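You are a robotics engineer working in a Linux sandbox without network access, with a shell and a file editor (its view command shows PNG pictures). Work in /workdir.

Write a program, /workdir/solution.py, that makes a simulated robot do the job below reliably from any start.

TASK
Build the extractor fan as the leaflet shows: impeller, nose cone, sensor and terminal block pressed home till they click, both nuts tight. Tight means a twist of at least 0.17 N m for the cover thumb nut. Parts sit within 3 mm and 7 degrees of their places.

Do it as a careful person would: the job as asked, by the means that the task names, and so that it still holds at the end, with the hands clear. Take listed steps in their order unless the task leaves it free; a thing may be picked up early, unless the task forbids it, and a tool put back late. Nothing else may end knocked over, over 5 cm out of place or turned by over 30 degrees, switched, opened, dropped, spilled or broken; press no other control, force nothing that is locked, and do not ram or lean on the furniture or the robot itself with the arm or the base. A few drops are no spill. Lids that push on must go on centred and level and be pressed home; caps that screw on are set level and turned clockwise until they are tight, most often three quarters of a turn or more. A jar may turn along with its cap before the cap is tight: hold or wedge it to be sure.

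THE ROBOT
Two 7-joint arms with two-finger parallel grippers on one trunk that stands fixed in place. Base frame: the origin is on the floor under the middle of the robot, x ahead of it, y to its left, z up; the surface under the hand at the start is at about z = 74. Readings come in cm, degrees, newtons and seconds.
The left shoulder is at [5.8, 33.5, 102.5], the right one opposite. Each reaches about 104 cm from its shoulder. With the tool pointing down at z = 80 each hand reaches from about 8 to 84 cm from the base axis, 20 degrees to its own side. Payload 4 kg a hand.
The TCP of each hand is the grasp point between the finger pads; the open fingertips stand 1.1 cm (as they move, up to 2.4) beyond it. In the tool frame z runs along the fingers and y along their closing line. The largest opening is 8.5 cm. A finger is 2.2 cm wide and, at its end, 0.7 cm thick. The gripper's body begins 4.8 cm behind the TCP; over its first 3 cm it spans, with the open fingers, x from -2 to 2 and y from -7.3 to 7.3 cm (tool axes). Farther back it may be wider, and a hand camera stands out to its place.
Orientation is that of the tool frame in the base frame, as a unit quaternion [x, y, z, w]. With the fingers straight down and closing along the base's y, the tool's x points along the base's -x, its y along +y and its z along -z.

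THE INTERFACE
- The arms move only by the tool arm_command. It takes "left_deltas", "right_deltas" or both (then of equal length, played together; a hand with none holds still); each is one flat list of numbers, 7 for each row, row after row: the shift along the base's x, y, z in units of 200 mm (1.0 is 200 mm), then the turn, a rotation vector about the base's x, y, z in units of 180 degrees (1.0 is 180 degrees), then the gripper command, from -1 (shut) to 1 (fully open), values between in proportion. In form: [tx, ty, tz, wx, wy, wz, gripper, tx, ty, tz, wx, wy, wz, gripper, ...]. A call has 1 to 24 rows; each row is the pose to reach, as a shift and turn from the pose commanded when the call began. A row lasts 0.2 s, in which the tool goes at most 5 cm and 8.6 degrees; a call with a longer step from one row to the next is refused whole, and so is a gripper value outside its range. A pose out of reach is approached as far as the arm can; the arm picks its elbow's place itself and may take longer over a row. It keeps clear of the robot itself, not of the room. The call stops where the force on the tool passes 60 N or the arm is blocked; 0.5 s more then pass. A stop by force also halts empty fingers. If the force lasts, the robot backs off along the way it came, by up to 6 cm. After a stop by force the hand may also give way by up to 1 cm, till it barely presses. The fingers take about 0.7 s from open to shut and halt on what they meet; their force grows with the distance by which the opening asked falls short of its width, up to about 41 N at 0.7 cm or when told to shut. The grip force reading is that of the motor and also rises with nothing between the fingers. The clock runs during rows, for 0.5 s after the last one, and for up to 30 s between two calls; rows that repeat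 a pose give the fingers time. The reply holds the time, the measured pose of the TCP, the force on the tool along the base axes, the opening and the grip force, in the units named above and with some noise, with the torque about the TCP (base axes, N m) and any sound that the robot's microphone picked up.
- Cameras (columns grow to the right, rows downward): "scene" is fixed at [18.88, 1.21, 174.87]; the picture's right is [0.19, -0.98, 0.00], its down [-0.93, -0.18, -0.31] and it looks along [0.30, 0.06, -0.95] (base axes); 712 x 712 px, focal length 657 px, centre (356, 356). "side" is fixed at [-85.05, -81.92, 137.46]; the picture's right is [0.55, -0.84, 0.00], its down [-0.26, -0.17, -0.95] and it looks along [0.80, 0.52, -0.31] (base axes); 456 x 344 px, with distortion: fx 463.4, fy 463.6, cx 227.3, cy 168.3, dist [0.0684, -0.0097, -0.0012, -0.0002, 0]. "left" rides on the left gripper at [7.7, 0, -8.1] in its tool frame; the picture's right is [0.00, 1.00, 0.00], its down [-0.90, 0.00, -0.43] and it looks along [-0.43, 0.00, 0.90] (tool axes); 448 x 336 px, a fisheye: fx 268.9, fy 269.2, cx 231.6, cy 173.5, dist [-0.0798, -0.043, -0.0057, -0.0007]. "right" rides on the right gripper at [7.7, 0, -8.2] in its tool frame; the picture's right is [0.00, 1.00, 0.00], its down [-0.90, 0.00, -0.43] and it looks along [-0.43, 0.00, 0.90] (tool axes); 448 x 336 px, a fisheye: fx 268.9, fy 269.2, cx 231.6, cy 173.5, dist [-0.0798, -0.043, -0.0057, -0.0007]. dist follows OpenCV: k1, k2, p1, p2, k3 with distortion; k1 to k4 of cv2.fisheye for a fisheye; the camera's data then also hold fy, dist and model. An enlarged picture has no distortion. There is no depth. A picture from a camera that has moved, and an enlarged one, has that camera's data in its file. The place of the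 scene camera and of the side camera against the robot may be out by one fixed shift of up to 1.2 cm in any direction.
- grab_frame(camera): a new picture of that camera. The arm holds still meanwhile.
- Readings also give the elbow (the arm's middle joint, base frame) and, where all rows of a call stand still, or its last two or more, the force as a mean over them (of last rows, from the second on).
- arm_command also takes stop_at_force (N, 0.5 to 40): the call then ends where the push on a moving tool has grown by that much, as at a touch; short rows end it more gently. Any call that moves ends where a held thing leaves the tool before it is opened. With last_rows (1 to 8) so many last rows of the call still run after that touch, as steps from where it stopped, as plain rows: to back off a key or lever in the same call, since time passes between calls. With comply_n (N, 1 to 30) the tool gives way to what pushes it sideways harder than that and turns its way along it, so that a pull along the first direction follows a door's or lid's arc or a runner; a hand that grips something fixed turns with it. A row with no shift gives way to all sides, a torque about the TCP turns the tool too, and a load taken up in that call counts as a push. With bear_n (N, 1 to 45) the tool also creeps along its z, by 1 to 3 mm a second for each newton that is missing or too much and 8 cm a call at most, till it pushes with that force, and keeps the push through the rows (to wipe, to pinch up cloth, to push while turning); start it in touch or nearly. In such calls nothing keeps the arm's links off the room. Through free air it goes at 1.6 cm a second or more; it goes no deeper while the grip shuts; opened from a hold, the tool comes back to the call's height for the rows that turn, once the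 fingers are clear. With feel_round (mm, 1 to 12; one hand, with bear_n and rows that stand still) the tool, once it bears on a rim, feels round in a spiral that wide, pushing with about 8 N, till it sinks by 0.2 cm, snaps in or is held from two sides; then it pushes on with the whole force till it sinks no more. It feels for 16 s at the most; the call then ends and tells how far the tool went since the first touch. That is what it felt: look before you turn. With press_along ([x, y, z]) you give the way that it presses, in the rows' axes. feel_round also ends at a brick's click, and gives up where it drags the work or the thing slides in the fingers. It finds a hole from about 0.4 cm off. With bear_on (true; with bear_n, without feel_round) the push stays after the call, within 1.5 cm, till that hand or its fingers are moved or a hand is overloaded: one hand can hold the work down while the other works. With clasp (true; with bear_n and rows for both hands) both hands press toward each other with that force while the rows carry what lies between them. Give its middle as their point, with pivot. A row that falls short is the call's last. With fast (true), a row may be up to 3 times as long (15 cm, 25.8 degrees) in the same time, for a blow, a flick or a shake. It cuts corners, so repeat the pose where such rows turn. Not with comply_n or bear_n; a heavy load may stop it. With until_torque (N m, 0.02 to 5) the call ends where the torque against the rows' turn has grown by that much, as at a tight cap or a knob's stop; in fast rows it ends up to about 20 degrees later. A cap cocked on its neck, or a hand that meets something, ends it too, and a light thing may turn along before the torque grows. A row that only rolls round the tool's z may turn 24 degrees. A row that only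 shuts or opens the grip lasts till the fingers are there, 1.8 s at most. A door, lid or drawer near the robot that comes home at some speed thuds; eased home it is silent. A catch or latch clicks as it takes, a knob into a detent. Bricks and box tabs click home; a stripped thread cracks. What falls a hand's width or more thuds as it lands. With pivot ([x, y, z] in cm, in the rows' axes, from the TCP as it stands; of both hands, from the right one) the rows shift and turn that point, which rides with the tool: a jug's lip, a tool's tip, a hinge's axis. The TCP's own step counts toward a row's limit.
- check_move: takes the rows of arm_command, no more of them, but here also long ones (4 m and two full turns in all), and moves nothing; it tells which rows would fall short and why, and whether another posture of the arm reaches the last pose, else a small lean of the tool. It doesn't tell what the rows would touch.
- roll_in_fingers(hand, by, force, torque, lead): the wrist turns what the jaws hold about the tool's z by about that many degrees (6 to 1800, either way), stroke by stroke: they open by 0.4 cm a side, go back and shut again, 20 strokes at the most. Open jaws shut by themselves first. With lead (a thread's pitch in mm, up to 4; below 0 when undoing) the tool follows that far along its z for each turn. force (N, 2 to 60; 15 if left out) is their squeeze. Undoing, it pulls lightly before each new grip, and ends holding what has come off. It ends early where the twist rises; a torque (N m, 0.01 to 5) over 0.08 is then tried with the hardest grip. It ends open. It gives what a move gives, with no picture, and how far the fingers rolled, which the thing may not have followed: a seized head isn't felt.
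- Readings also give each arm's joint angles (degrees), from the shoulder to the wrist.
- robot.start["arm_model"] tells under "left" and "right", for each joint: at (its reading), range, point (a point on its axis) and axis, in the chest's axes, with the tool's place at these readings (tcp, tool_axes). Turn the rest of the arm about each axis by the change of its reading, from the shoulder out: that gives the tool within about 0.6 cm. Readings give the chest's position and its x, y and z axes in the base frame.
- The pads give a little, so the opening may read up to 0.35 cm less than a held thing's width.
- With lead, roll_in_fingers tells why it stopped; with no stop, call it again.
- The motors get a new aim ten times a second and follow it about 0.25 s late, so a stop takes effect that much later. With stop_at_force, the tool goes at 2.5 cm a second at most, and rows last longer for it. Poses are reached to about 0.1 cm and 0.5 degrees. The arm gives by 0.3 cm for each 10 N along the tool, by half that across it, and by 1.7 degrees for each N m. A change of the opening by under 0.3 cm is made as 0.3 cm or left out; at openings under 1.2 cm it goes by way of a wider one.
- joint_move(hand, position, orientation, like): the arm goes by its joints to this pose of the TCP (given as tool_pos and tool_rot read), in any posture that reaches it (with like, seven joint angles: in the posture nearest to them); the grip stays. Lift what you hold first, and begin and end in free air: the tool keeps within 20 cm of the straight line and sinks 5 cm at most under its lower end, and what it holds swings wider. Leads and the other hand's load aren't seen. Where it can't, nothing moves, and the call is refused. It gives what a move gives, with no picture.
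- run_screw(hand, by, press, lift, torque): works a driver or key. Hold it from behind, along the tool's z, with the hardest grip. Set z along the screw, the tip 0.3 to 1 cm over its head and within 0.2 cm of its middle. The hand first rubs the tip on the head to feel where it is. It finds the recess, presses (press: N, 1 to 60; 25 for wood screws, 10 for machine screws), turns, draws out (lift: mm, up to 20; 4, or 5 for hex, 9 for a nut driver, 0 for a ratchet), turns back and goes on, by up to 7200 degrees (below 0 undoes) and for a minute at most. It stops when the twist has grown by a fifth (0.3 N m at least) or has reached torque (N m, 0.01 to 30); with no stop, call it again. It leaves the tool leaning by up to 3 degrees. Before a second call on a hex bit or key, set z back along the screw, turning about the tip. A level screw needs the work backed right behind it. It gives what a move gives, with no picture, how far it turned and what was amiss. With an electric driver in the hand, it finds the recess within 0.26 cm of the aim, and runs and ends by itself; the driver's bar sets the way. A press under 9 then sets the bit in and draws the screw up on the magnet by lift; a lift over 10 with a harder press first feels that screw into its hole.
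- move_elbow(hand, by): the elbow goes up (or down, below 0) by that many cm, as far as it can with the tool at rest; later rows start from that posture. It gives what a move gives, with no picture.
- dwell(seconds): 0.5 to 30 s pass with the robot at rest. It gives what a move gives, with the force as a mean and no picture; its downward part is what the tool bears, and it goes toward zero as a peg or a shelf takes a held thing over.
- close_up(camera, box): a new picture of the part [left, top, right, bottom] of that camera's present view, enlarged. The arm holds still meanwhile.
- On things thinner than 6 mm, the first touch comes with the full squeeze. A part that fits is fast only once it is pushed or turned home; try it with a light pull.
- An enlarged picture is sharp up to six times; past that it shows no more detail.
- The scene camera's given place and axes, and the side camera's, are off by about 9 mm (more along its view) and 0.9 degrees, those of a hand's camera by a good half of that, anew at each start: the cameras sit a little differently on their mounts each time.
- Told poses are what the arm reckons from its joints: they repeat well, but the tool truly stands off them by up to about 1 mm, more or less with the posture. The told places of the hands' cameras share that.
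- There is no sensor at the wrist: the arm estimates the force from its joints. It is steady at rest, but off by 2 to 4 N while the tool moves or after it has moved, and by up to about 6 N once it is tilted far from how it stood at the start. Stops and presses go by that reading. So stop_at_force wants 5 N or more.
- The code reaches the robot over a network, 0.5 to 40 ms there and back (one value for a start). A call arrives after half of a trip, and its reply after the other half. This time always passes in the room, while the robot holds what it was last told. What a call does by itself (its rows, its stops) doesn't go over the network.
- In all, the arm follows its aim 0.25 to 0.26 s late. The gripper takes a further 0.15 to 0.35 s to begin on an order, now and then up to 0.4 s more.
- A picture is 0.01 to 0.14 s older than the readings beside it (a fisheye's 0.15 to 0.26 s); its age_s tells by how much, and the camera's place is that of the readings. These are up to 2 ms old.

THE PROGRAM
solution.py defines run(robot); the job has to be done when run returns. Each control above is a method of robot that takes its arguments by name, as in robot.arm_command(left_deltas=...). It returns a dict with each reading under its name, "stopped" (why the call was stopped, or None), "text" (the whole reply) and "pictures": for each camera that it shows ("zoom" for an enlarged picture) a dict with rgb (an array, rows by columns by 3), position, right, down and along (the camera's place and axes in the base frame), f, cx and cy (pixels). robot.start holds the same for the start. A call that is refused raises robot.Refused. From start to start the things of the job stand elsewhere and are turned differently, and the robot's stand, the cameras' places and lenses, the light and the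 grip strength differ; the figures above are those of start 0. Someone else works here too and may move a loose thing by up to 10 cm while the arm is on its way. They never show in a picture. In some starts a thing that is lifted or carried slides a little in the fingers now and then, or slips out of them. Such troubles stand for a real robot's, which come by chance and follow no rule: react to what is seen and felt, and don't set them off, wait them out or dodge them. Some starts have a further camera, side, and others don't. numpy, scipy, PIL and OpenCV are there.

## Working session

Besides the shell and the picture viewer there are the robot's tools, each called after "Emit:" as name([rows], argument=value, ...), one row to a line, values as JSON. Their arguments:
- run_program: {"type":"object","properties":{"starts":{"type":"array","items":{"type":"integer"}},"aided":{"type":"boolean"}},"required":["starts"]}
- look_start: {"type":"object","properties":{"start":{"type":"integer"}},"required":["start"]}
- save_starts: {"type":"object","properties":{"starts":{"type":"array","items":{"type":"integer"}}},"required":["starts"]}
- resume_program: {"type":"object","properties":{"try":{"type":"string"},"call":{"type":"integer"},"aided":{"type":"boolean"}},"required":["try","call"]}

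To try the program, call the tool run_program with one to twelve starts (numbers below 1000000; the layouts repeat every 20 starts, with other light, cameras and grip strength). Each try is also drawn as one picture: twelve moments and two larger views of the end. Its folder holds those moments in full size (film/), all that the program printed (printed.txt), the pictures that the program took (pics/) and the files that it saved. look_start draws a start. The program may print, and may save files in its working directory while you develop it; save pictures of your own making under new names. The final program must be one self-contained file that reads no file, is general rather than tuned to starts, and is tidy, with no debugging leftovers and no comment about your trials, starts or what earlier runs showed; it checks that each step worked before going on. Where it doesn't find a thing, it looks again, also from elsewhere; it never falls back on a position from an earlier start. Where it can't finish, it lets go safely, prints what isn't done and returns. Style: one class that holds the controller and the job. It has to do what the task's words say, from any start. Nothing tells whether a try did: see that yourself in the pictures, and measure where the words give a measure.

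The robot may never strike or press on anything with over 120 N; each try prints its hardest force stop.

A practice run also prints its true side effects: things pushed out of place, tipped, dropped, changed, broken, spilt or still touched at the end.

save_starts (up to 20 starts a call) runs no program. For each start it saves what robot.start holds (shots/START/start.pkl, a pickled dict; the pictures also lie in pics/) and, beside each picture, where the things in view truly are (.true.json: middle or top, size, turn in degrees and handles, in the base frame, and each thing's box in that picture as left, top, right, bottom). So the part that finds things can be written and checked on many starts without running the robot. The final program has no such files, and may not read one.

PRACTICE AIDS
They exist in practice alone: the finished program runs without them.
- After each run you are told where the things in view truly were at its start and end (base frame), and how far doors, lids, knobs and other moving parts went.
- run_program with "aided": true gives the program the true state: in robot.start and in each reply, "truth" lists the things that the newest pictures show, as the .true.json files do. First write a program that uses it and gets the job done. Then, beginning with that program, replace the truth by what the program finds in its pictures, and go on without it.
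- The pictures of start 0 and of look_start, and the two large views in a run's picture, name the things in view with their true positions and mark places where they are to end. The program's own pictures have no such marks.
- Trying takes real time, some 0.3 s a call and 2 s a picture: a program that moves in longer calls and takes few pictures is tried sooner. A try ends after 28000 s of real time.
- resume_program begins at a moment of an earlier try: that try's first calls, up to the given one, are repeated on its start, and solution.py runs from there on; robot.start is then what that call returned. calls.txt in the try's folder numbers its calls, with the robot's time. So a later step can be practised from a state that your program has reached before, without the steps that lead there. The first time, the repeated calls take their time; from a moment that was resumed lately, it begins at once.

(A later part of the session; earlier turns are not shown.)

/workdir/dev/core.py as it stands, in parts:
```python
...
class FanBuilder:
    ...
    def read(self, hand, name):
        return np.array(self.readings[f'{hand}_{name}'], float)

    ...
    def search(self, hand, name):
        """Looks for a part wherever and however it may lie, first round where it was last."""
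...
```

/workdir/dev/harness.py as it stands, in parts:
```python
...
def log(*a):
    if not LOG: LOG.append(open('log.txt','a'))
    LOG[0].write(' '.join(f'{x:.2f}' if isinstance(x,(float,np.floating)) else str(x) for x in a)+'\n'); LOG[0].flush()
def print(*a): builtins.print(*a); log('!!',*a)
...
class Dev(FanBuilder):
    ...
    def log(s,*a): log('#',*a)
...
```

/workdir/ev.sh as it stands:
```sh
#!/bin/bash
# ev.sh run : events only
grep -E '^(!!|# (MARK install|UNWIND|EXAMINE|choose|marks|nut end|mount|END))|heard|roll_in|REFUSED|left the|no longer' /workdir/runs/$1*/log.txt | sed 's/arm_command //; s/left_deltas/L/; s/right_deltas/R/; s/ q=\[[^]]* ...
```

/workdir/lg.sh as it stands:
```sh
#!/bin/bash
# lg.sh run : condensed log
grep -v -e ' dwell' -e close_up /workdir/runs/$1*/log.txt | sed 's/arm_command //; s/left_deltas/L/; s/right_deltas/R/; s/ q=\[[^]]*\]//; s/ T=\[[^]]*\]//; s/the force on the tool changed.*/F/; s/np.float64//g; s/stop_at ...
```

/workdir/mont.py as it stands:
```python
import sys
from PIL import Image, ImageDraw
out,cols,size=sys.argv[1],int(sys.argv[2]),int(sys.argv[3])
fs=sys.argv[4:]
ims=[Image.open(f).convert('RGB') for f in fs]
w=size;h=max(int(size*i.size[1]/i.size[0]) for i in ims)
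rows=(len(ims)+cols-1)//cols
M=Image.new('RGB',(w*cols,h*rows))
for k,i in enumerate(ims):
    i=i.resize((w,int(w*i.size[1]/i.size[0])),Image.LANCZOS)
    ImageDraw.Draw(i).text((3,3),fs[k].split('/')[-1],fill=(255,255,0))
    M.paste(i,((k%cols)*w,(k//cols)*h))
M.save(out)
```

```bash
cd /workdir; for s in 2 7; do echo == $s; ./ev.sh 028_start$s 200 | grep -v -e "choose present" -e "rolled: 900" -e "# marks"; done; grep -h -o "hardest press[^N]*N" runs/028*/log.txt | sort | uniq -c
```

```text
== 2
# UNWIND left
# UNWIND right
# mount 8 [ 0.7   0.26 -0.09] [ 0.56  0.15 -0.48] table 74.00 bright 136.41 noise 0.28
# UNWIND right
# mount 8 [-0.25  0.74 -0.01] [ 0.11  0.23 -0.  ] table 74.05 bright 132.98 noise 0.36
# MARK install motor 62 t 134.60 cpu 46.47
# choose pick left motor seating_grasps 1.26 open 5.20 hd -68 lean 0 strain 0.00
# MARK install impeller 84 t 165.60 cpu 49.00
# choose pick left impeller seating_grasps 0.54 open 4.18 hd -105 lean 0 strain 0.00
103 {L: 4} t=194.1 F=[-1.3, -0.3, 6.0] w=2.75 g=40.3 || heard: snap
# MARK install nose cone 107 t 198.80 cpu 51.31
# choose pick left nose cone seating_grasps 0.53 open 3.60 hd -30 lean 0 strain 0.00
127 {L: 3} t=226.3 F=[-1.2, 1.7, 27.4] w=2.16 g=39.6 || heard: snap
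# MARK install timer board 131 t 231.10 cpu 53.44
# choose pick left timer board seating_grasps 0.87 open 6.40 hd -89 lean 0 strain 0.00
# MARK install capacitor 154 t 262.60 cpu 54.43
# choose pick left capacitor seating_grasps 0.61 open 3.20 hd -12 lean 0 strain 0.00
# MARK install sensor 179 t 297.10 cpu 56.61
# UNWIND-no: DRAG sensor
# EXAMINE sensor [58.69  8.35 75.03] True [(0.94, 0.0), (0.94, 0.0), (0.94, 0.0), (0.94, 0.0), (0.94, 0.0), (0.94, -0.0), (0.94, -0.0), (0.94, -0.0)] rest [(0.88, -0.0)] | err[-0.04 -0.01  0.03] yaw=-
# UNWIND-no: DRAG sensor
# EXAMINE sensor [58.74  8.46 75.03] True [(0.92, 0.01), (0.92, 0.01), (0.92, 0.01), (0.92, 0.01), (0.92, -0.01), (0.92, -0.01), (0.91, 0.01), (0.91, 0.01)] rest [(0.88, -0.0)] | err[-0.07  0.03  0.03
# UNWIND-no: DRAG sensor
# EXAMINE sensor [58.77  8.52 75.03] True [(0.87, 0.02), (0.87, 0.02), (0.87, 0.02), (0.87, -0.02), (0.87, -0.02), (0.86, 0.02), (0.86, 0.02), (0.86, 0.02)] rest [(0.88, 0.0)] | err[-0.03 -0.03  0.04]
# UNWIND-no: DRAG sensor
# EXAMINE sensor [58.86  8.67 75.03] True [(0.9, 0.01), (0.9, 0.01), (0.9, 0.01), (0.9, 0.01), (0.9, 0.01), (0.9, -0.01), (0.9, -0.01), (0.9, -0.01)] rest [(0.81, -0.0)] | err[-0.02 -0.04  0.06] yaw=-
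# choose pick left sensor flat_grasps 4.79 open 3.69 hd -81 lean 0 strain 0.00
# choose pick left sensor turning_grasps 0.35 open 3.36 hd -30 lean -30 strain 0.00
# choose pick left sensor seating_grasps 1.04 open 3.40 hd -120 lean 0 strain 0.00
309 {L: 3} t=540.9 F=[-1.5, 1.9, 20.7] w=1.99 g=39.4 || heard: snap
# MARK install terminal block 313 t 545.70 cpu 89.21
# choose pick left terminal block flat_grasps 1.23 open 4.36 hd -69 lean 0 strain 0.00
# choose pick left terminal block turning_grasps 0.35 open 4.36 hd -60 lean -30 strain 0.00
# UNWIND left
# choose pick left terminal block seating_grasps 1.01 open 4.40 hd -120 lean 0 strain 0.00
378 {L: 3} t=661.8 F=[-2.6, 3.0, 21.4] w=3.0 g=39.4 || heard: snap
# MARK install cover 382 t 666.90 cpu 99.73
# choose pick right cover seating_grasps 0.49 open 4.80 hd -2 lean 0 strain 0.00
# UNWIND left
# MARK install first nut 412 t 716.20 cpu 101.67
# choose pick right first nut seating_grasps 0.71 open 3.90 hd 27 lean 0 strain 0.04
459 roll_in_fingers {hand: right, by: 900, force: 20, torque: 0.08, lead: 1.0} t=930.5 F=[0.3, 1.3, -0.4] w=3.76 g=0.1 || fingers rolled: 288.0 strokes: 4 stopped: the twist at the wrist rose to the t
468 roll_in_fingers {hand: right, by: 60, force: 40, torque: 0.3, lead: 1.0} t=951.9 F=[-1.4, 0.4, -1.5] w=3.72 g=0.1 || fingers rolled: 11.0 strokes: 2 stopped: the twist at the wrist rose to the tor
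# nut end | err[ 0.04  0.03 -0.02] yaw=-33.0 tilt=0 foot=81.3 | err[-0.    0.04 -0.04] yaw=-86.0 tilt=0 foot=74.5
# MARK install second nut 473 t 956.30 cpu 104.69
# choose pick right second nut seating_grasps 0.93 open 3.90 hd 5 lean 0 strain 0.21
521 roll_in_fingers {hand: right, by: 900, force: 20, torque: 0.08, lead: 1.0} t=1177.1 F=[0.2, 0.7, -2.9] w=3.76 g=0.1 || fingers rolled: 285.0 strokes: 4 stopped: the twist at the wrist rose to the 
530 roll_in_fingers {hand: right, by: 60, force: 40, torque: 0.3, lead: 1.0} t=1198.5 F=[0.1, -0.3, -1.5] w=3.76 g=0.0 || fingers rolled: 11.0 strokes: 2 stopped: the twist at the wrist rose to the to
# nut end | err[-0.09 -0.01 -0.02] yaw=-163.0 tilt=0 foot=81.3 | err[-0.07 -0.08 -0.03] yaw=-86.0 tilt=0 foot=74.5
# UNWIND right
!! The fan is built.
# END t 1211.60 cpu 108.45
== 7
# UNWIND left
# UNWIND right
# mount 8 [-0.05 -0.34  0.15] [-0.2  -0.22 -0.39] table 73.97 bright 120.82 noise 0.39
# UNWIND right
# mount 8 [-0.22  0.3   0.93] [-0.37  0.07 -0.15] table 74.05 bright 110.23 noise 0.35
# MARK install motor 62 t 135.70 cpu 46.85
# choose pick left motor seating_grasps 1.23 open 5.20 hd -21 lean 0 strain 0.11
# MARK install impeller 84 t 165.60 cpu 49.24
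# choose pick left impeller seating_grasps 0.52 open 4.18 hd -51 lean 0 strain 0.00
103 {L: 2} t=193.9 F=[-1.7, 0.8, 19.9] w=2.75 g=49.8 || heard: snap
# MARK install nose cone 107 t 198.20 cpu 51.49
# choose pick left nose cone seating_grasps 0.65 open 3.60 hd -70 lean 0 strain 0.00
125 {L: 7} t=222.9 F=[-2.2, 2.0, 15.7] w=2.15 g=50.1 || heard: snap
# MARK install timer board 129 t 227.50 cpu 53.73
# choose pick left timer board seating_grasps 0.85 open 6.40 hd -78 lean 0 strain 0.00
# MARK install capacitor 155 t 262.80 cpu 54.70
# choose pick left capacitor seating_grasps 0.63 open 3.20 hd 5 lean 0 strain 0.00
# MARK install sensor 180 t 298.00 cpu 56.74
# choose pick left sensor turning_grasps 0.82 open 3.36 hd -80 lean -30 strain 0.00
# choose pick left sensor seating_grasps 1.62 open 3.40 hd 90 lean 0 strain 0.52
219 {L: 6} t=360.9 F=[-2.1, 2.3, 17.6] w=2.0 g=49.7 || heard: snap
# MARK install terminal block 223 t 365.00 cpu 59.27
# choose pick left terminal block turning_grasps 0.38 open 4.36 hd -103 lean -30 strain 0.00
# choose pick left terminal block seating_grasps 2.17 open 4.40 hd -90 lean -12 strain 0.33
262 {L: 7} t=430.1 F=[-2.4, 3.7, 18.7] w=2.99 g=49.0 || heard: snap
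# MARK install cover 266 t 434.40 cpu 61.99
# choose pick right cover seating_grasps 0.51 open 4.80 hd 1 lean 0 strain 0.00
# UNWIND left
# MARK install first nut 296 t 483.50 cpu 63.91
# choose pick right first nut seating_grasps 0.69 open 3.90 hd 30 lean 0 strain 0.20
343 roll_in_fingers {hand: right, by: 900, force: 20, torque: 0.08, lead: 1.0} t=699.0 F=[0.0, 1.2, 0.5] w=3.77 g=0.0 || fingers rolled: 268.0 strokes: 4 stopped: the twist at the wrist rose to the to
352 roll_in_fingers {hand: right, by: 60, force: 40, torque: 0.3, lead: 1.0} t=720.1 F=[-1.0, -0.2, 0.6] w=3.71 g=0.0 || fingers rolled: 11.0 strokes: 2 stopped: the twist at the wrist rose to the tor
# nut end | err[ 0.06 -0.03 -0.05] yaw=-31.0 tilt=0 foot=81.3 | err[ 0.08 -0.04 -0.07] yaw=-84.0 tilt=0 foot=74.5
# MARK install second nut 357 t 724.50 cpu 66.87
# choose pick right second nut seating_grasps 0.76 open 3.90 hd 93 lean 0 strain 0.00
405 roll_in_fingers {hand: right, by: 900, force: 20, torque: 0.08, lead: 1.0} t=942.8 F=[0.9, 1.9, 1.3] w=3.77 g=0.1 || fingers rolled: 290.0 strokes: 4 stopped: the twist at the wrist rose to the to
414 roll_in_fingers {hand: right, by: 60, force: 40, torque: 0.3, lead: 1.0} t=964.3 F=[1.0, -1.3, 1.8] w=3.71 g=0.2 || fingers rolled: 11.0 strokes: 2 stopped: the twist at the wrist rose to the torq
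# nut end | err[-0.   -0.15 -0.05] yaw=63.0 tilt=0 foot=81.3 | err[-0.08 -0.1  -0.07] yaw=-84.0 tilt=0 foot=74.5
# UNWIND right
!! The fan is built.
# END t 979.40 cpu 70.29
```

```bash
cd /workdir; ./lg.sh 028_start2 | awk '/MARK install sensor/,/choose pick left sensor turning/' | grep -v "scan\[" | cut -c1-200 | head -70; ls runs/028_start2/d018* runs/028_start2/d019* runs/028_start2/d02[0-6]*
```

```text
# MARK install sensor 179 t 297.10 cpu 56.61
180 {L: 14} t=300.8 pos=[53.52, 12.0, 82.32] F=[2.1, 0.0, -0.8] w=8.53 g=0.1
# fit[measure] sensor 0.96 [-0.02  0.27  0.  ] [0.  0.  0.3] | err[0.03 0.13 0.03] yaw=-156.0 tilt=90 foot=74.4
# fit[measure] sensor 0.98 [ 0.08 -0.03  0.  ] [0.  0.  0.8] | err[0.03 0.13 0.03] yaw=-156.0 tilt=90 foot=74.4
# marks 0.00
183 {L: 23} t=307.4 pos=[61.82, 8.25, 82.32] F=[2.9, 0.2, 0.0] w=8.53 g=0.1
# fit[measure] sensor 0.96 [-0.08  0.18 -0.  ] [ 0.  -0.   0.2] | err[-0.02  0.04  0.03] yaw=-156.0 tilt=90 foot=74.4
# marks 0.27
# choose present left sensor turning_grasps 22.12 open 3.36 hd 5 lean -30 strain 0.96
# choose present left sensor flat_grasps 10.39 open 3.36 hd 5 lean 0 strain 0.00
# UNWIND-no: DRAG sensor
186 {L: 5} t=310.6 pos=[58.41, 8.13, 79.43] F=[1.9, 0.8, 0.1] w=0.0 g=32.4
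187 {L: 14, sf: 6} t=313.6 pos=[58.44, 8.17, 77.99] F=[1.1, 1.9, 2.9] w=0.0 g=31.7 || stopped in row 13 (left hand): F
188 {L: 13} t=316.7 pos=[60.43, 9.84, 77.97] F=[-1.5, -0.4, 6.2] w=0.0 g=32.4
189 {L: 4} t=318.1 pos=[60.41, 9.86, 80.66] F=[0.2, 0.7, -0.8] w=0.0 g=32.3
190 {L: 13} t=321.2 pos=[54.79, 9.69, 107.26] F=[1.2, -0.2, 1.1] w=8.53 g=0.0
193 {L: 12} t=328.3 pos=[61.72, 9.42, 82.37] F=[2.3, 0.0, 0.3] w=8.53 g=0.1
196 {L: 15} t=333.1 pos=[59.67, 5.2, 82.31] F=[1.7, -0.5, 0.0] w=8.53 g=0.0
# EXAMINE sensor [58.69  8.35 75.03] True [(0.94, 0.0), (0.94, 0.0), (0.94, 0.0), (0.94, 0.0), (0.94, 0.0), (0.94, -0.0), (0.94, -0.0), (0.94, -0.0)] rest [(0.88, -0.0)] | err[-0.04 -0.01  0.03] yaw=-
199 {L: 17} t=340.2 pos=[55.24, 7.88, 82.33] F=[1.4, 0.5, -0.1] w=8.53 g=0.0
# fit[measure] sensor 1.00 [0.02 0.04 0.  ] [ 0.   0.  -0.3] | err[-0.02  0.03  0.03] yaw=-69.0 tilt=90 foot=74.4
# marks 0.00
202 {L: 15} t=345.2 pos=[57.44, 8.11, 82.35] F=[0.4, 0.0, 2.1] w=8.53 g=0.3
203 {L: 15} t=348.9 pos=[61.82, 8.53, 82.39] F=[1.8, 0.4, 1.2] w=8.53 g=0.0
# fit[measure] sensor 0.97 [-0.03 -0.03 -0.  ] [ 0.  -0.   0.3] | err[-0.07 -0.04  0.02] yaw=-69.0 tilt=90 foot=74.4
# marks 0.26
# choose present left sensor turning_grasps 22.27 open 3.36 hd 7 lean -30 strain 0.94
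# choose present left sensor flat_grasps 10.41 open 3.36 hd 7 lean 0 strain 0.00
# UNWIND-no: DRAG sensor
206 {L: 5} t=352.1 pos=[58.6, 8.19, 79.45] F=[2.6, 0.7, 0.6] w=0.0 g=28.9
207 {L: 14, sf: 6} t=355.3 pos=[58.59, 8.26, 77.98] F=[2.7, 0.1, 0.8] w=0.0 g=29.3 || stopped in row 14 (left hand): F
208 {L: 13} t=358.4 pos=[60.43, 9.83, 77.97] F=[-2.3, 0.5, 6.6] w=0.0 g=29.0
209 {L: 4} t=359.8 pos=[60.59, 9.87, 80.75] F=[0.6, 0.9, -1.7] w=0.0 g=29.7
210 {L: 13} t=362.9 pos=[54.96, 9.81, 107.18] F=[2.0, -0.7, 0.1] w=8.53 g=0.0
213 {L: 12} t=370.1 pos=[61.75, 9.45, 82.25] F=[1.7, 0.8, 1.5] w=8.53 g=0.2
216 {L: 15} t=374.9 pos=[59.65, 5.3, 82.35] F=[2.0, 2.5, -0.4] w=8.53 g=0.0
# EXAMINE sensor [58.74  8.46 75.03] True [(0.92, 0.01), (0.92, 0.01), (0.92, 0.01), (0.92, 0.01), (0.92, -0.01), (0.92, -0.01), (0.91, 0.01), (0.91, 0.01)] rest [(0.88, -0.0)] | err[-0.07  0.03  0.03
219 {L: 13} t=381.0 pos=[61.87, 8.77, 82.32] F=[4.0, 0.9, 0.4] w=8.53 g=0.0
# fit[measure] sensor 0.92 [ 0.03 -0.02 -0.  ] [ 0.  -0.   0.3] | err[-0.05  0.02  0.03] yaw=-68.0 tilt=90 foot=74.4
# marks 0.26
# choose present left sensor turning_grasps 22.39 open 3.36 hd 7 lean -30 strain 0.94
# choose present left sensor flat_grasps 10.36 open 3.36 hd 7 lean 0 strain 0.00
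# UNWIND-no: DRAG sensor
222 {L: 5} t=384.2 pos=[58.68, 8.41, 79.52] F=[0.3, 1.0, -1.2] w=0.0 g=30.5
223 {L: 14, sf: 6} t=387.4 pos=[58.65, 8.37, 77.99] F=[1.4, 0.3, 0.8] w=0.0 g=29.9 || stopped in row 13 (left hand): F
224 {L: 13} t=390.5 pos=[60.44, 9.85, 78.0] F=[-3.1, -1.3, 7.8] w=0.0 g=30.7
225 {L: 4} t=391.8 pos=[60.64, 10.04, 80.72] F=[-0.9, -1.5, -0.2] w=0.0 g=30.8
226 {L: 13} t=395.0 pos=[55.01, 9.97, 107.31] F=[2.7, 0.4, -1.3] w=8.53 g=0.1
229 {L: 12} t=402.0 pos=[61.72, 9.51, 82.4] F=[1.1, 2.1, 0.0] w=8.53 g=0.0
232 {L: 15} t=406.9 pos=[59.66, 5.32, 82.34] F=[2.0, 0.2, 0.6] w=8.53 g=0.1
# EXAMINE sensor [58.77  8.52 75.03] True [(0.87, 0.02), (0.87, 0.02), (0.87, 0.02), (0.87, -0.02), (0.87, -0.02), (0.86, 0.02), (0.86, 0.02), (0.86, 0.02)] rest [(0.88, 0.0)] | err[-0.03 -0.03  0.04]
235 {L: 17} t=413.8 pos=[55.35, 7.88, 82.38] F=[1.4, 0.7, 0.2] w=8.53 g=0.0
# fit[measure] sensor 1.00 [0.01 0.09 0.  ] [-0.   0.  -0.7] | err[-0.02  0.06  0.04] yaw=-68.0 tilt=90 foot=74.4
# marks 0.00
238 {L: 15} t=418.9 pos=[57.46, 8.23, 82.41] F=[0.0, -1.3, 1.6] w=8.53 g=0.1
239 {L: 15} t=422.4 pos=[61.92, 8.88, 82.4] F=[1.0, -1.7, -0.1] w=8.53 g=0.1
# fit[measure] sensor 0.95 [-0.02 -0.01 -0.  ] [ 0.  -0.   0.4] | err[-0.05 -0.04  0.04] yaw=-68.0 tilt=90 foot=74.4
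# marks 0.27
# choose present left sensor turning_grasps 22.38 open 3.36 hd 8 lean -30 strain 0.92
# choose present left sensor flat_grasps 10.35 open 3.36 hd 8 lean 0 strain 0.01
# UNWIND-no: DRAG sensor
242 {L: 5} t=425.6 pos=[58.65, 8.36, 79.56] F=[2.0, 1.1, 0.7] w=0.0 g=31.4
243 {L: 14, sf: 6} t=429.0 pos=[58.68, 8.4, 77.98] F=[0.7, 0.3, 0.7] w=0.0 g=31.3 || stopped in row 14 (left hand): F
244 {L: 13} t=432.1 pos=[60.43, 9.83, 77.98] F=[-3.6, -1.0, 6.2] w=0.0 g=31.5
245 {L: 4} t=433.4 pos=[60.65, 10.1, 80.68] F=[1.6, -1.2, -1.0] w=0.0 g=30.8
246 {L: 13} t=436.6 pos=[55.02, 9.96, 107.27] F=[1.8, -0.2, 0.8] w=8.53 g=0.1
249 {L: 12} t=443.7 pos=[61.82, 9.62, 82.28] F=[2.2, 0.9, 0.4] w=8.53 g=0.1
252 {L: 15} t=448.6 pos=[59.85, 5.39, 82.39] F=[0.2, 0.9, 0.0] w=8.53 g=0.0
# EXAMINE sensor [58.86  8.67 75.03] True [(0.9, 0.01), (0.9, 0.01), (0.9, 0.01), (0.9, 0.01), (0.9, 0.01), (0.9, -0.01), (0.9, -0.01), (0.9, -0.01)] rest [(0.81, -0.0)] | err[-0.02 -0.04  0.06] yaw=-
255 {L: 13} t=454.7 pos=[61.95, 8.92, 82.47] F=[2.1, -0.9, -1.8] w=8.53 g=0.1
runs/028_start2/d0182.jpg
runs/028_start2/d0185.jpg
runs/028_start2/d0195.jpg
runs/028_start2/d0198.jpg
runs/028_start2/d0201.jpg
runs/028_start2/d0205.jpg
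runs/028_start2/d0215.jpg
runs/028_start2/d0218.jpg
runs/028_start2/d0221.jpg
runs/028_start2/d0231.jpg
runs/028_start2/d0234.jpg
runs/028_start2/d0237.jpg
runs/028_start2/d0241.jpg
runs/028_start2/d0251.jpg
runs/028_start2/d0254.jpg
runs/028_start2/d0257.jpg
runs/028_start2/d0260.jpg
runs/028_start2/d0265.jpg
```

```bash
cd /workdir; ./lg.sh 028_start8 | awk '/MARK install timer/,/MARK install capac/' | grep -v "scan\[" | cut -c1-220; echo; ./lg.sh 028_start11 | awk '/MARK install first/,/MARK screw/' | grep -v "scan\[" | sed 's/head pan, tilt: \[6.3, 52.5\]//' | cut -c1-200
```

```text
# MARK install timer board 132 t 233.50 cpu 52.83
# choose present left timer board seating_grasps 0.89 open 6.40 hd -84 lean 0 strain 0.00
# choose pick left timer board seating_grasps 0.89 open 6.40 hd -84 lean 0 strain 0.00
133 {L: 14} t=237.2 pos=[45.0, 10.98, 85.11] F=[-0.7, -1.8, 0.6] w=6.36 g=0.0
134 {L: 14} t=240.5 pos=[50.07, 22.6, 82.1] F=[0.1, 0.5, -1.9] w=6.36 g=0.0
# fit[measure] timer board 0.96 [ 0.04 -0.   -0.01] [ 0.   0.  -0.3] | err[-0.09 -0.04  0.04] yaw=-85.0 tilt=0 foot=74.4
137 {L: 1} t=242.5 pos=[50.17, 22.57, 82.12] F=[-0.1, 0.4, -2.0] w=6.36 g=0.1
138 {L: 9, sf: 10} t=244.8 pos=[50.09, 22.65, 79.01] F=[0.8, -0.4, 0.8] w=6.36 g=0.0
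139 {L: 1} t=246.4 pos=[50.1, 22.64, 79.03] F=[0.7, -0.5, 0.8] w=5.0 g=43.3
# fit[pick] timer board 0.77 [ 0.03 -0.   -0.01] [0.  0.  0.5] | err[-0.06 -0.04  0.03] yaw=-85.0 tilt=0 foot=74.4
142 {L: 3} t=248.7 pos=[50.12, 22.62, 81.07] F=[0.8, -2.0, 0.3] w=5.0 g=43.7
# MARK insert 143 t 249.70 cpu 53.44
144 {L: 14} t=253.2 pos=[45.86, 9.14, 87.08] F=[0.4, -1.7, -1.0] w=5.0 g=43.5
145 {L: 13} t=256.4 pos=[41.6, -4.19, 84.31] F=[-0.9, 0.4, -0.5] w=5.0 g=43.4
# fit[check_load] timer board 0.68 [ 0.17 -0.03  0.  ] [ 0.  -0.6  0.6] | err[-0.07 -0.25  0.26] yaw=-98.0 tilt=0 foot=79.5
# fit[check_load] timer board 0.95 [-0.05  0.01  0.35] [-0.1  0.3  0.4] | err[-0.08 -0.03 -0.08] yaw=-98.0 tilt=0 foot=79.5
# LOAD timer board | err[-0.08 -0.03 -0.08] yaw=-98.0 tilt=0 foot=79.5
# fit[check_plate] plate 0.78 [ 0.   -0.01  0.  ] [-0.   0.   0.1] | err[-0.08 -0.06  0.1 ] yaw=-98.0 tilt=0 foot=74.0
149 {L: 1} t=258.3 pos=[41.49, -4.34, 84.72] F=[-0.9, -1.2, -0.4] w=5.0 g=43.5
150 {L: 11, sf: 8} t=261.0 pos=[41.51, -4.24, 80.76] F=[0.9, 0.5, -1.9] w=5.0 g=43.9
151 {L: 11, sf: 8} t=262.9 pos=[41.58, -4.21, 80.45] F=[2.3, -0.1, -1.1] w=5.0 g=43.4 || stopped in row 7 (left hand): F
152 {L: 5} t=264.4 pos=[41.54, -4.34, 84.68] F=[-0.4, -0.9, -0.7] w=5.0 g=43.7
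# fit[check_load] timer board 0.59 [0.21 0.02 0.  ] [-0.1 -0.6  0.1] | err[-0.11 -0.15  0.26] yaw=-98.0 tilt=0 foot=79.5
# fit[check_load] timer board 0.92 [ 0.   -0.    0.34] [ 0. -0. -0.] | err[-0.06  0.06 -0.07] yaw=-98.0 tilt=0 foot=79.5
# LOAD timer board | err[-0.06  0.06 -0.07] yaw=-98.0 tilt=0 foot=79.5
# fit[check_plate] plate 0.81 [-0.02 -0.04  0.  ] [-0.  0.  0.] | err[-0.1 -0.1  0.1] yaw=-98.0 tilt=0 foot=74.0
156 {L: 1} t=266.4 pos=[41.54, -4.31, 85.07] F=[0.0, -1.1, -0.8] w=5.0 g=43.4
157 {L: 11, sf: 8} t=269.1 pos=[41.48, -4.26, 81.18] F=[0.5, -2.2, -1.2] w=5.0 g=43.7
158 {L: 11, sf: 8} t=271.2 pos=[41.55, -4.28, 80.52] F=[-1.1, 0.7, -0.4] w=5.0 g=44.3 || stopped in row 8 (left hand): F
159 {L: 5} t=272.8 pos=[41.47, -4.28, 79.81] F=[0.2, 0.0, -0.1] w=5.0 g=44.1
160 {L: 7} t=274.7 pos=[41.51, -4.3, 79.71] F=[-2.4, 3.5, 16.9] w=5.0 g=43.6
161 {L: 3} t=275.8 pos=[41.5, -4.3, 79.72] F=[1.3, -0.7, 0.5] w=5.0 g=43.6
162 {L: 1} t=276.9 pos=[41.5, -4.3, 79.72] F=[1.3, -0.7, 0.1] w=5.68 g=0.0
163 {L: 3} t=278.1 pos=[41.48, -4.34, 82.76] F=[0.3, -1.4, 1.8] w=5.68 g=0.0
# fit[standing_proud] timer board 0.98 [ 0.02  0.03 -0.15] [-0.6  0.3 -0.1] | err[-0.06  0.02 -0.1 ] yaw=-98.0 tilt=0 foot=74.5
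# fit[standing_proud] timer board 0.64 [ 0.02  0.03 -0.18] [-0.5  0.3  0.1] | err[-0.05  0.02  0.47] yaw=-98.0 tilt=0 foot=74.5
# MARK install capacitor 166 t 280.20 cpu 54.06

# MARK install first nut 360 t 585.60 cpu 86.00
# choose present right first nut seating_grasps 0.58 open 3.90 hd 0 lean 0 strain 0.01
# choose pick right first nut seating_grasps 0.58 open 3.90 hd 0 lean 0 strain 0.01
361 {R: 12} t=589.9 pos=[43.42, -21.43, 80.21] F=[0.7, -0.3, 0.9] w=3.8 g=0.0 || 
# fit[measure] first nut 0.80 [-0.05 -0.05  0.  ] [-0.   0.  -2.9] | err[ 0.   -0.12  0.03] yaw=-102.0 tilt=0 foot=74.4
364 {R: 1} t=591.7 pos=[43.38, -21.38, 80.64] F=[1.0, 1.3, 2.0] w=3.8 g=0.1 || 
365 {R: 7, sf: 10} t=593.6 pos=[43.33, -21.39, 78.01] F=[-0.7, 1.1, 1.9] w=3.8 g=0.1 || 
366 {R: 1} t=594.7 pos=[43.32, -21.39, 78.01] F=[-0.6, 1.2, 1.9] w=2.43 g=36.1 || 
# fit[pick] first nut 0.67 [-0.01  0.    0.  ] [ 0.  0. -0.] | err[-0.   -0.04  0.04] yaw=-102.0 tilt=0 foot=74.4
369 {R: 3} t=596.9 pos=[43.39, -21.36, 80.03] F=[0.9, 0.4, 0.5] w=2.43 g=35.9 || 
# MARK insert 370 t 597.90 cpu 87.44
371 {R: 14} t=601.5 pos=[42.93, -14.57, 86.47] F=[-1.5, -0.3, 0.0] w=2.43 g=35.7 || 
372 {R: 13} t=604.6 pos=[42.39, -5.22, 87.21] F=[-2.0, 0.4, 2.1] w=2.43 g=35.9 || 
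# fit[check_load] first nut 0.73 [ 0.06 -0.    0.  ] [-0.  -0.2 -0.1] | err[ 0.03 -0.05  0.03] yaw=40.0 tilt=0 foot=83.6
# LOAD first nut | err[ 0.03 -0.05  0.03] yaw=40.0 tilt=0 foot=83.6
# fit[check_plate] cover 0.91 [ 0.11 -0.04  0.03] [-0.   0.  -0.4] | err[ 0.18 -0.15  0.02] yaw=-101.0 tilt=0 foot=74.5
376 {R: 1} t=606.5 pos=[42.57, -5.29, 87.18] F=[-1.3, 0.7, 2.5] w=2.43 g=35.3 || 
377 {R: 3, sf: 8} t=607.6 pos=[42.58, -5.25, 86.22] F=[-1.9, -0.4, -0.1] w=2.43 g=36.0 || 
378 {R: 11, sf: 8} t=609.7 pos=[42.55, -5.26, 85.75] F=[-0.6, 0.4, -1.3] w=2.43 g=35.7 ||  stopped in row 8 (right hand): F
379 {R: 3} t=610.8 pos=[42.57, -5.23, 87.18] F=[-0.5, -0.4, 0.2] w=2.43 g=35.8 || 
# fit[check_load] first nut 0.72 [-0.  0.  0.] [-0.  -0.2 -0.1] | err[ 0.06 -0.05  0.02] yaw=39.0 tilt=1 foot=83.6
# LOAD first nut | err[ 0.06 -0.05  0.02] yaw=39.0 tilt=1 foot=83.6
# fit[check_plate] cover 0.92 [-0.01  0.02  0.03] [-0.   0.   0.1] | err[ 0.16 -0.12  0.01] yaw=-101.0 tilt=0 foot=74.5
383 {R: 1} t=612.7 pos=[42.58, -5.25, 87.18] F=[-0.1, 0.1, 2.1] w=2.43 g=35.7 || 
384 {R: 3, sf: 8} t=613.9 pos=[42.5, -5.24, 86.18] F=[-0.5, 1.5, 1.1] w=2.43 g=35.5 || 
385 {R: 11, sf: 8} t=615.8 pos=[42.51, -5.27, 85.7] F=[-0.5, 0.5, 2.1] w=2.43 g=35.5 ||  stopped in row 7 (right hand): F
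386 {R: 3} t=616.9 pos=[42.52, -5.23, 87.2] F=[-0.6, 1.1, 0.7] w=2.43 g=35.5 || 
# fit[check_load] first nut 0.72 [-0.01 -0.    0.  ] [ 0.  -0.3 -0. ] | err[ 0.01 -0.06  0.04] yaw=39.0 tilt=1 foot=83.6
# LOAD first nut | err[ 0.01 -0.06  0.04] yaw=39.0 tilt=1 foot=83.6
# fit[check_plate] cover 0.91 [-0.   -0.01  0.03] [-0.  0. -0.] | err[ 0.16 -0.14  0.02] yaw=-101.0 tilt=0 foot=74.5
390 {R: 1} t=618.8 pos=[42.39, -5.17, 87.2] F=[0.2, 1.6, 1.7] w=2.43 g=35.5 || 
391 {R: 3, sf: 8} t=620.0 pos=[42.47, -5.14, 86.19] F=[-1.6, 1.4, 2.3] w=2.43 g=35.3 || 
392 {R: 11, sf: 8} t=621.9 pos=[42.51, -5.21, 85.81] F=[-1.7, 1.9, 3.3] w=2.43 g=35.8 ||  stopped in row 7 (right hand): F
393 {R: 3} t=623.0 pos=[42.56, -5.29, 87.19] F=[-1.2, 2.1, -0.2] w=2.43 g=35.8 || 
# fit[check_load] first nut 0.76 [-0.01 -0.    0.  ] [-0.  -0.3 -0.1] | err[ 0.03 -0.09  0.04] yaw=39.0 tilt=1 foot=83.6
# LOAD first nut | err[ 0.03 -0.09  0.04] yaw=39.0 tilt=1 foot=83.6
# fit[check_plate] cover 0.92 [-0.    0.01  0.03] [-0.  0.  0.] | err[ 0.16 -0.12  0.01] yaw=-101.0 tilt=0 foot=74.5
397 {R: 1} t=624.9 pos=[42.65, -5.27, 87.18] F=[-1.7, 2.3, 0.8] w=2.43 g=35.8 || 
398 {R: 3, sf: 8} t=626.0 pos=[42.69, -5.3, 86.12] F=[-1.0, 1.3, 1.5] w=2.43 g=35.8 || 
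399 {R: 11, sf: 8} t=627.9 pos=[42.67, -5.3, 85.8] F=[-0.6, 1.5, 1.3] w=2.43 g=36.0 ||  stopped in row 7 (right hand): F
400 {R: 3} t=629.1 pos=[42.54, -5.27, 87.19] F=[1.0, -0.5, 2.7] w=2.43 g=36.2 || 
# fit[check_load] first nut 0.80 [-0.01  0.    0.  ] [-0.  -0.3 -0.1] | err[ 0.04 -0.1   0.01] yaw=39.0 tilt=1 foot=83.6
# LOAD first nut | err[ 0.04 -0.1   0.01] yaw=39.0 tilt=1 foot=83.6
# fit[check_plate] cover 0.93 [0.   0.   0.03] [-0.  0.  0.] | err[ 0.16 -0.12  0.01] yaw=-101.0 tilt=0 foot=74.5
404 {R: 1} t=631.0 pos=[42.64, -5.15, 87.16] F=[0.2, -0.1, 1.9] w=2.43 g=35.8 || 
405 {R: 3, sf: 8} t=632.1 pos=[42.67, -5.13, 86.18] F=[-0.5, -0.5, 1.9] w=2.43 g=35.8 || 
406 {R: 11, sf: 8} t=634.0 pos=[42.68, -5.14, 85.9] F=[0.3, -0.6, 1.2] w=2.43 g=36.5 ||  stopped in row 7 (right hand): F
407 {R: 3} t=635.1 pos=[42.56, -5.23, 87.22] F=[2.1, 0.7, 2.1] w=2.43 g=35.2 || 
# fit[check_load] first nut 0.77 [-0. -0.  0.] [ 0.  -0.2 -0. ] | err[ 0.02 -0.17  0.02] yaw=39.0 tilt=2 foot=83.6
# LOAD first nut | err[ 0.02 -0.17  0.02] yaw=39.0 tilt=2 foot=83.6
# fit[check_plate] cover 0.93 [-0.01 -0.03  0.03] [-0.   0.   0.1] | err[ 0.15 -0.15  0.01] yaw=-101.0 tilt=0 foot=74.5
411 {R: 1} t=637.0 pos=[42.46, -5.33, 87.21] F=[-0.4, 0.6, 2.5] w=2.43 g=36.1 || 
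412 {R: 3, sf: 8} t=638.1 pos=[42.41, -5.44, 86.14] F=[0.4, -0.1, 1.7] w=2.43 g=35.4 || 
413 {R: 11, sf: 8} t=640.3 pos=[42.47, -5.42, 85.46] F=[0.6, 2.6, 2.8] w=2.43 g=35.7 ||  stopped in row 8 (right hand): F
414 {R: 1} t=641.4 pos=[42.47, -5.42, 85.46] F=[0.2, 2.4, 2.3] w=3.25 g=0.1 || 
415 {R: 3} t=642.5 pos=[42.45, -5.44, 88.49] F=[-0.1, -0.1, 1.4] w=3.25 g=0.0 || 
# MARK screw 416 t 643.50 cpu 88.57
```

```bash
cd /workdir
cat > /tmp/ins.py <<'E'
import re,glob,ast,sys
for run in sorted(glob.glob(sys.argv[1])):
    L=open(run+'/log.txt').read().split('\n'); out=[]; cur=None
    for l in L:
        if l.startswith('# LOAD'):
            n=l[7:].split(' |')[0]
            if not out or out[-1][0]!=n: out.append([n])
            out[-1].append([]); cur=out[-1][-1]; 
        elif l.startswith('# MARK') or 'standing_proud' in l: cur=None
        elif cur is not None and 'arm_command' in l:
            z=ast.literal_eval(re.search(r'pos=(\[[^]]*\])',l)[1])[2]; cur.append((z,'stop_at' in l,'stopped' in l))
    s=[]
    for o in out:
        last=o[-1]; zmin=min(z for z,_,_ in last)
        s.append(o[0].split()[0][:5]+':'+'/'.join(f"{[z for z,sf,st in t if sf][-1]-zmin:.2f}" if any(sf for z,sf,st in t) else '?' for t in o[1:]))
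    print(run[5:],' '.join(s))
E
python3 /tmp/ins.py 'runs/02[5-8]*'; python3 mont.py /tmp/m.png 2 672 runs/028_start11/d0375.jpg runs/028_start11/d0373.jpg runs/028_start8/d0148.jpg runs/028_start2/d0185.jpg 2>&1 || ls runs/028_start11/d037*
```

```text
025_start2 motor:0.00 impel:0.16 nose:0.64/0.59/0.75/0.27 timer:0.00 capac:0.01
025_start9 motor:0.01 impel:0.13 nose:0.13 timer:0.31 capac:0.00 senso:0.81/0.16 termi:0.14 cover:0.01 first:0.01 secon:0.00
026_start10 motor:0.00 impel:0.23 nose:0.15 timer:0.00 capac:0.00 senso:0.14 termi:0.13 cover:0.01 first:0.00 secon:0.00
026_start2 motor:0.00 impel:0.13 nose:0.21 timer:0.00 capac:0.00 senso:0.74
026_start6 motor:0.00 impel:0.15 nose:0.26 timer:0.00 capac:0.00 senso:0.13
027_start6 termi:0.13 cover:0.00 first:0.00 secon:0.01
028_start11 motor:0.00 impel:0.15 nose:0.12 timer:0.80 capac:0.00 senso:0.14 termi:0.80/0.78/0.87/0.14 cover:0.01 first:0.29/0.24/0.35/0.34/0.44/0.00 secon:0.00
028_start2 motor:0.00 impel:0.99 nose:0.17 timer:0.00 capac:0.00 senso:0.14 termi:0.15 cover:0.01 first:0.00 secon:0.01
028_start7 motor:0.01 impel:0.14 nose:0.12 timer:0.75 capac:0.00 senso:0.13 termi:0.13 cover:0.01 first:0.01 secon:0.00
028_start8 motor:0.01 impel:0.12 nose:0.21 timer:0.74/0.81 capac:0.00 senso:0.12 termi:0.88 cover:0.00 first:0.00 secon:0.01
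Traceback (most recent call last):
  File "/workdir/mont.py", line 5, in <module>
    ims=[Image.open(f).convert('RGB') for f in fs]
         ~~~~~~~~~~^^^
FileNotFoundError: [Errno 2] No such file or directory: 'runs/028_start11/d0373.jpg'
runs/028_start11/d0374.jpg
runs/028_start11/d0375.jpg
```

```bash
cd /workdir; python3 mont.py /tmp/m.png 2 672 runs/028_start11/d0375.jpg runs/028_start11/d0374.jpg runs/028_start8/d0148.jpg runs/028_start2/d0185.jpg; ./lg.sh 028_start11 | awk '/MARK install terminal/,/MARK install cover/' | awk '/MARK insert/,0' | grep -v "scan\[" | sed 's/head pan, tilt: \[6.3, 52.5\]//' | cut -c1-200
```

```text
# MARK insert 300 t 497.30 cpu 83.43
301 {L: 15} t=500.9 pos=[53.98, 17.76, 85.05] F=[-0.2, 0.9, 0.7] w=3.0 g=36.0 || 
302 {L: 14} t=504.2 pos=[43.49, 0.93, 83.8] F=[1.1, -0.1, 1.5] w=3.0 g=36.0 || 
# fit[check_load] terminal block 0.77 [-0.02 -0.02  0.  ] [-0.2  0.4  0. ] | err[-0.06  0.09  0.01] yaw=80.0 tilt=0 foot=79.7
# LOAD terminal block | err[-0.06  0.09  0.01] yaw=80.0 tilt=0 foot=79.7
# fit[check_plate] plate 0.73 [ 0.03  0.04 -0.  ] [0. 0. 0.] | err[-0.07  0.06  0.1 ] yaw=-100.0 tilt=0 foot=74.0
306 {L: 1} t=506.1 pos=[43.53, 1.1, 83.83] F=[0.7, 0.0, 0.6] w=3.0 g=36.1 || 
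307 {L: 11, sf: 8} t=508.8 pos=[43.6, 1.02, 79.96] F=[-1.4, 0.9, 1.2] w=3.0 g=35.9 || 
308 {L: 11, sf: 8} t=510.8 pos=[43.57, 0.99, 79.48] F=[-0.4, 0.7, 0.2] w=3.0 g=36.3 ||  stopped in row 7 (left hand): F
309 {L: 5} t=512.4 pos=[43.56, 0.99, 83.87] F=[0.2, 1.7, 0.0] w=3.0 g=35.9 || 
# fit[check_load] terminal block 0.66 [-0.01  0.01  0.  ] [-0.1  0.3 -0.2] | err[-0.14  0.09  0.05] yaw=80.0 tilt=0 foot=79.7
# LOAD terminal block | err[-0.14  0.09  0.05] yaw=80.0 tilt=0 foot=79.7
# fit[check_plate] plate 0.76 [0.   0.01 0.  ] [0. 0. 0.] | err[-0.07  0.06  0.11] yaw=-100.0 tilt=0 foot=74.0
313 {L: 1} t=514.2 pos=[43.54, 0.98, 83.86] F=[0.3, 1.9, 0.5] w=3.0 g=35.9 || 
314 {L: 11, sf: 8} t=517.0 pos=[43.54, 0.99, 79.92] F=[1.2, 0.7, 1.2] w=3.0 g=36.1 || 
315 {L: 11, sf: 8} t=519.0 pos=[43.62, 0.92, 79.46] F=[1.2, 1.3, 0.7] w=3.0 g=36.1 ||  stopped in row 7 (left hand): F
316 {L: 5} t=520.5 pos=[43.65, 0.92, 83.9] F=[-0.3, 0.3, 0.5] w=3.0 g=35.3 || 
# fit[check_load] terminal block 0.69 [ 0.   -0.01  0.  ] [-0.1  0.1 -0.3] | err[-0.07  0.06  0.06] yaw=79.0 tilt=1 foot=79.7
# LOAD terminal block | err[-0.07  0.06  0.06] yaw=79.0 tilt=1 foot=79.7
# fit[check_plate] plate 0.74 [0.01 0.   0.  ] [ 0.  0. -0.] | err[-0.06  0.07  0.11] yaw=-100.0 tilt=0 foot=74.0
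320 {L: 1} t=522.4 pos=[43.75, 0.92, 83.9] F=[0.0, 0.9, 0.5] w=3.0 g=36.0 || 
321 {L: 11, sf: 8} t=525.1 pos=[43.74, 0.96, 79.96] F=[1.1, 0.4, 1.5] w=3.0 g=36.0 || 
322 {L: 11, sf: 8} t=527.1 pos=[43.73, 0.92, 79.55] F=[0.3, -0.1, 0.8] w=3.0 g=35.6 ||  stopped in row 7 (left hand): F
323 {L: 5} t=528.6 pos=[43.6, 0.91, 83.86] F=[-0.3, 0.7, 0.2] w=3.0 g=35.8 || 
# fit[check_load] terminal block 0.69 [-0.01  0.01  0.  ] [-0.   0.1 -0. ] | err[-0.1   0.04  0.03] yaw=79.0 tilt=1 foot=79.7
# LOAD terminal block | err[-0.1   0.04  0.03] yaw=79.0 tilt=1 foot=79.7
# fit[check_plate] plate 0.74 [ 0.01  0.   -0.  ] [ 0.  0. -0.] | err[-0.05  0.07  0.1 ] yaw=-100.0 tilt=0 foot=74.0
327 {L: 1} t=530.5 pos=[43.52, 1.03, 83.87] F=[0.5, 0.9, 0.3] w=3.0 g=35.8 || 
328 {L: 11, sf: 8} t=533.2 pos=[43.48, 0.92, 79.98] F=[-1.2, 0.7, 1.0] w=3.0 g=35.9 || 
329 {L: 11, sf: 8} t=536.3 pos=[43.53, 0.94, 78.82] F=[0.1, 0.6, 2.1] w=3.0 g=35.5 ||  stopped in row 11 (left hand): F
330 {L: 6} t=538.0 pos=[43.54, 0.94, 78.79] F=[-1.6, 2.8, 16.4] w=3.0 g=35.5 || 
331 {L: 3} t=539.1 pos=[43.55, 0.94, 78.78] F=[-2.7, 2.9, 22.1] w=3.0 g=35.9 || 
332 {L: 4} t=540.4 pos=[43.53, 0.97, 78.68] F=[-3.1, 2.9, 31.3] w=3.0 g=35.7 ||  heard: snap
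333 {L: 5} t=542.0 pos=[43.53, 0.97, 78.69] F=[-0.6, 0.7, 1.9] w=3.0 g=36.2 || 
334 {L: 1} t=543.1 pos=[43.52, 0.97, 78.68] F=[-0.7, 0.2, 1.0] w=3.69 g=0.1 || 
335 {L: 3} t=544.2 pos=[43.47, 0.96, 81.73] F=[1.0, 0.6, 0.3] w=3.69 g=0.0 || 
# MARK install cover 336 t 545.20 cpu 84.10
```

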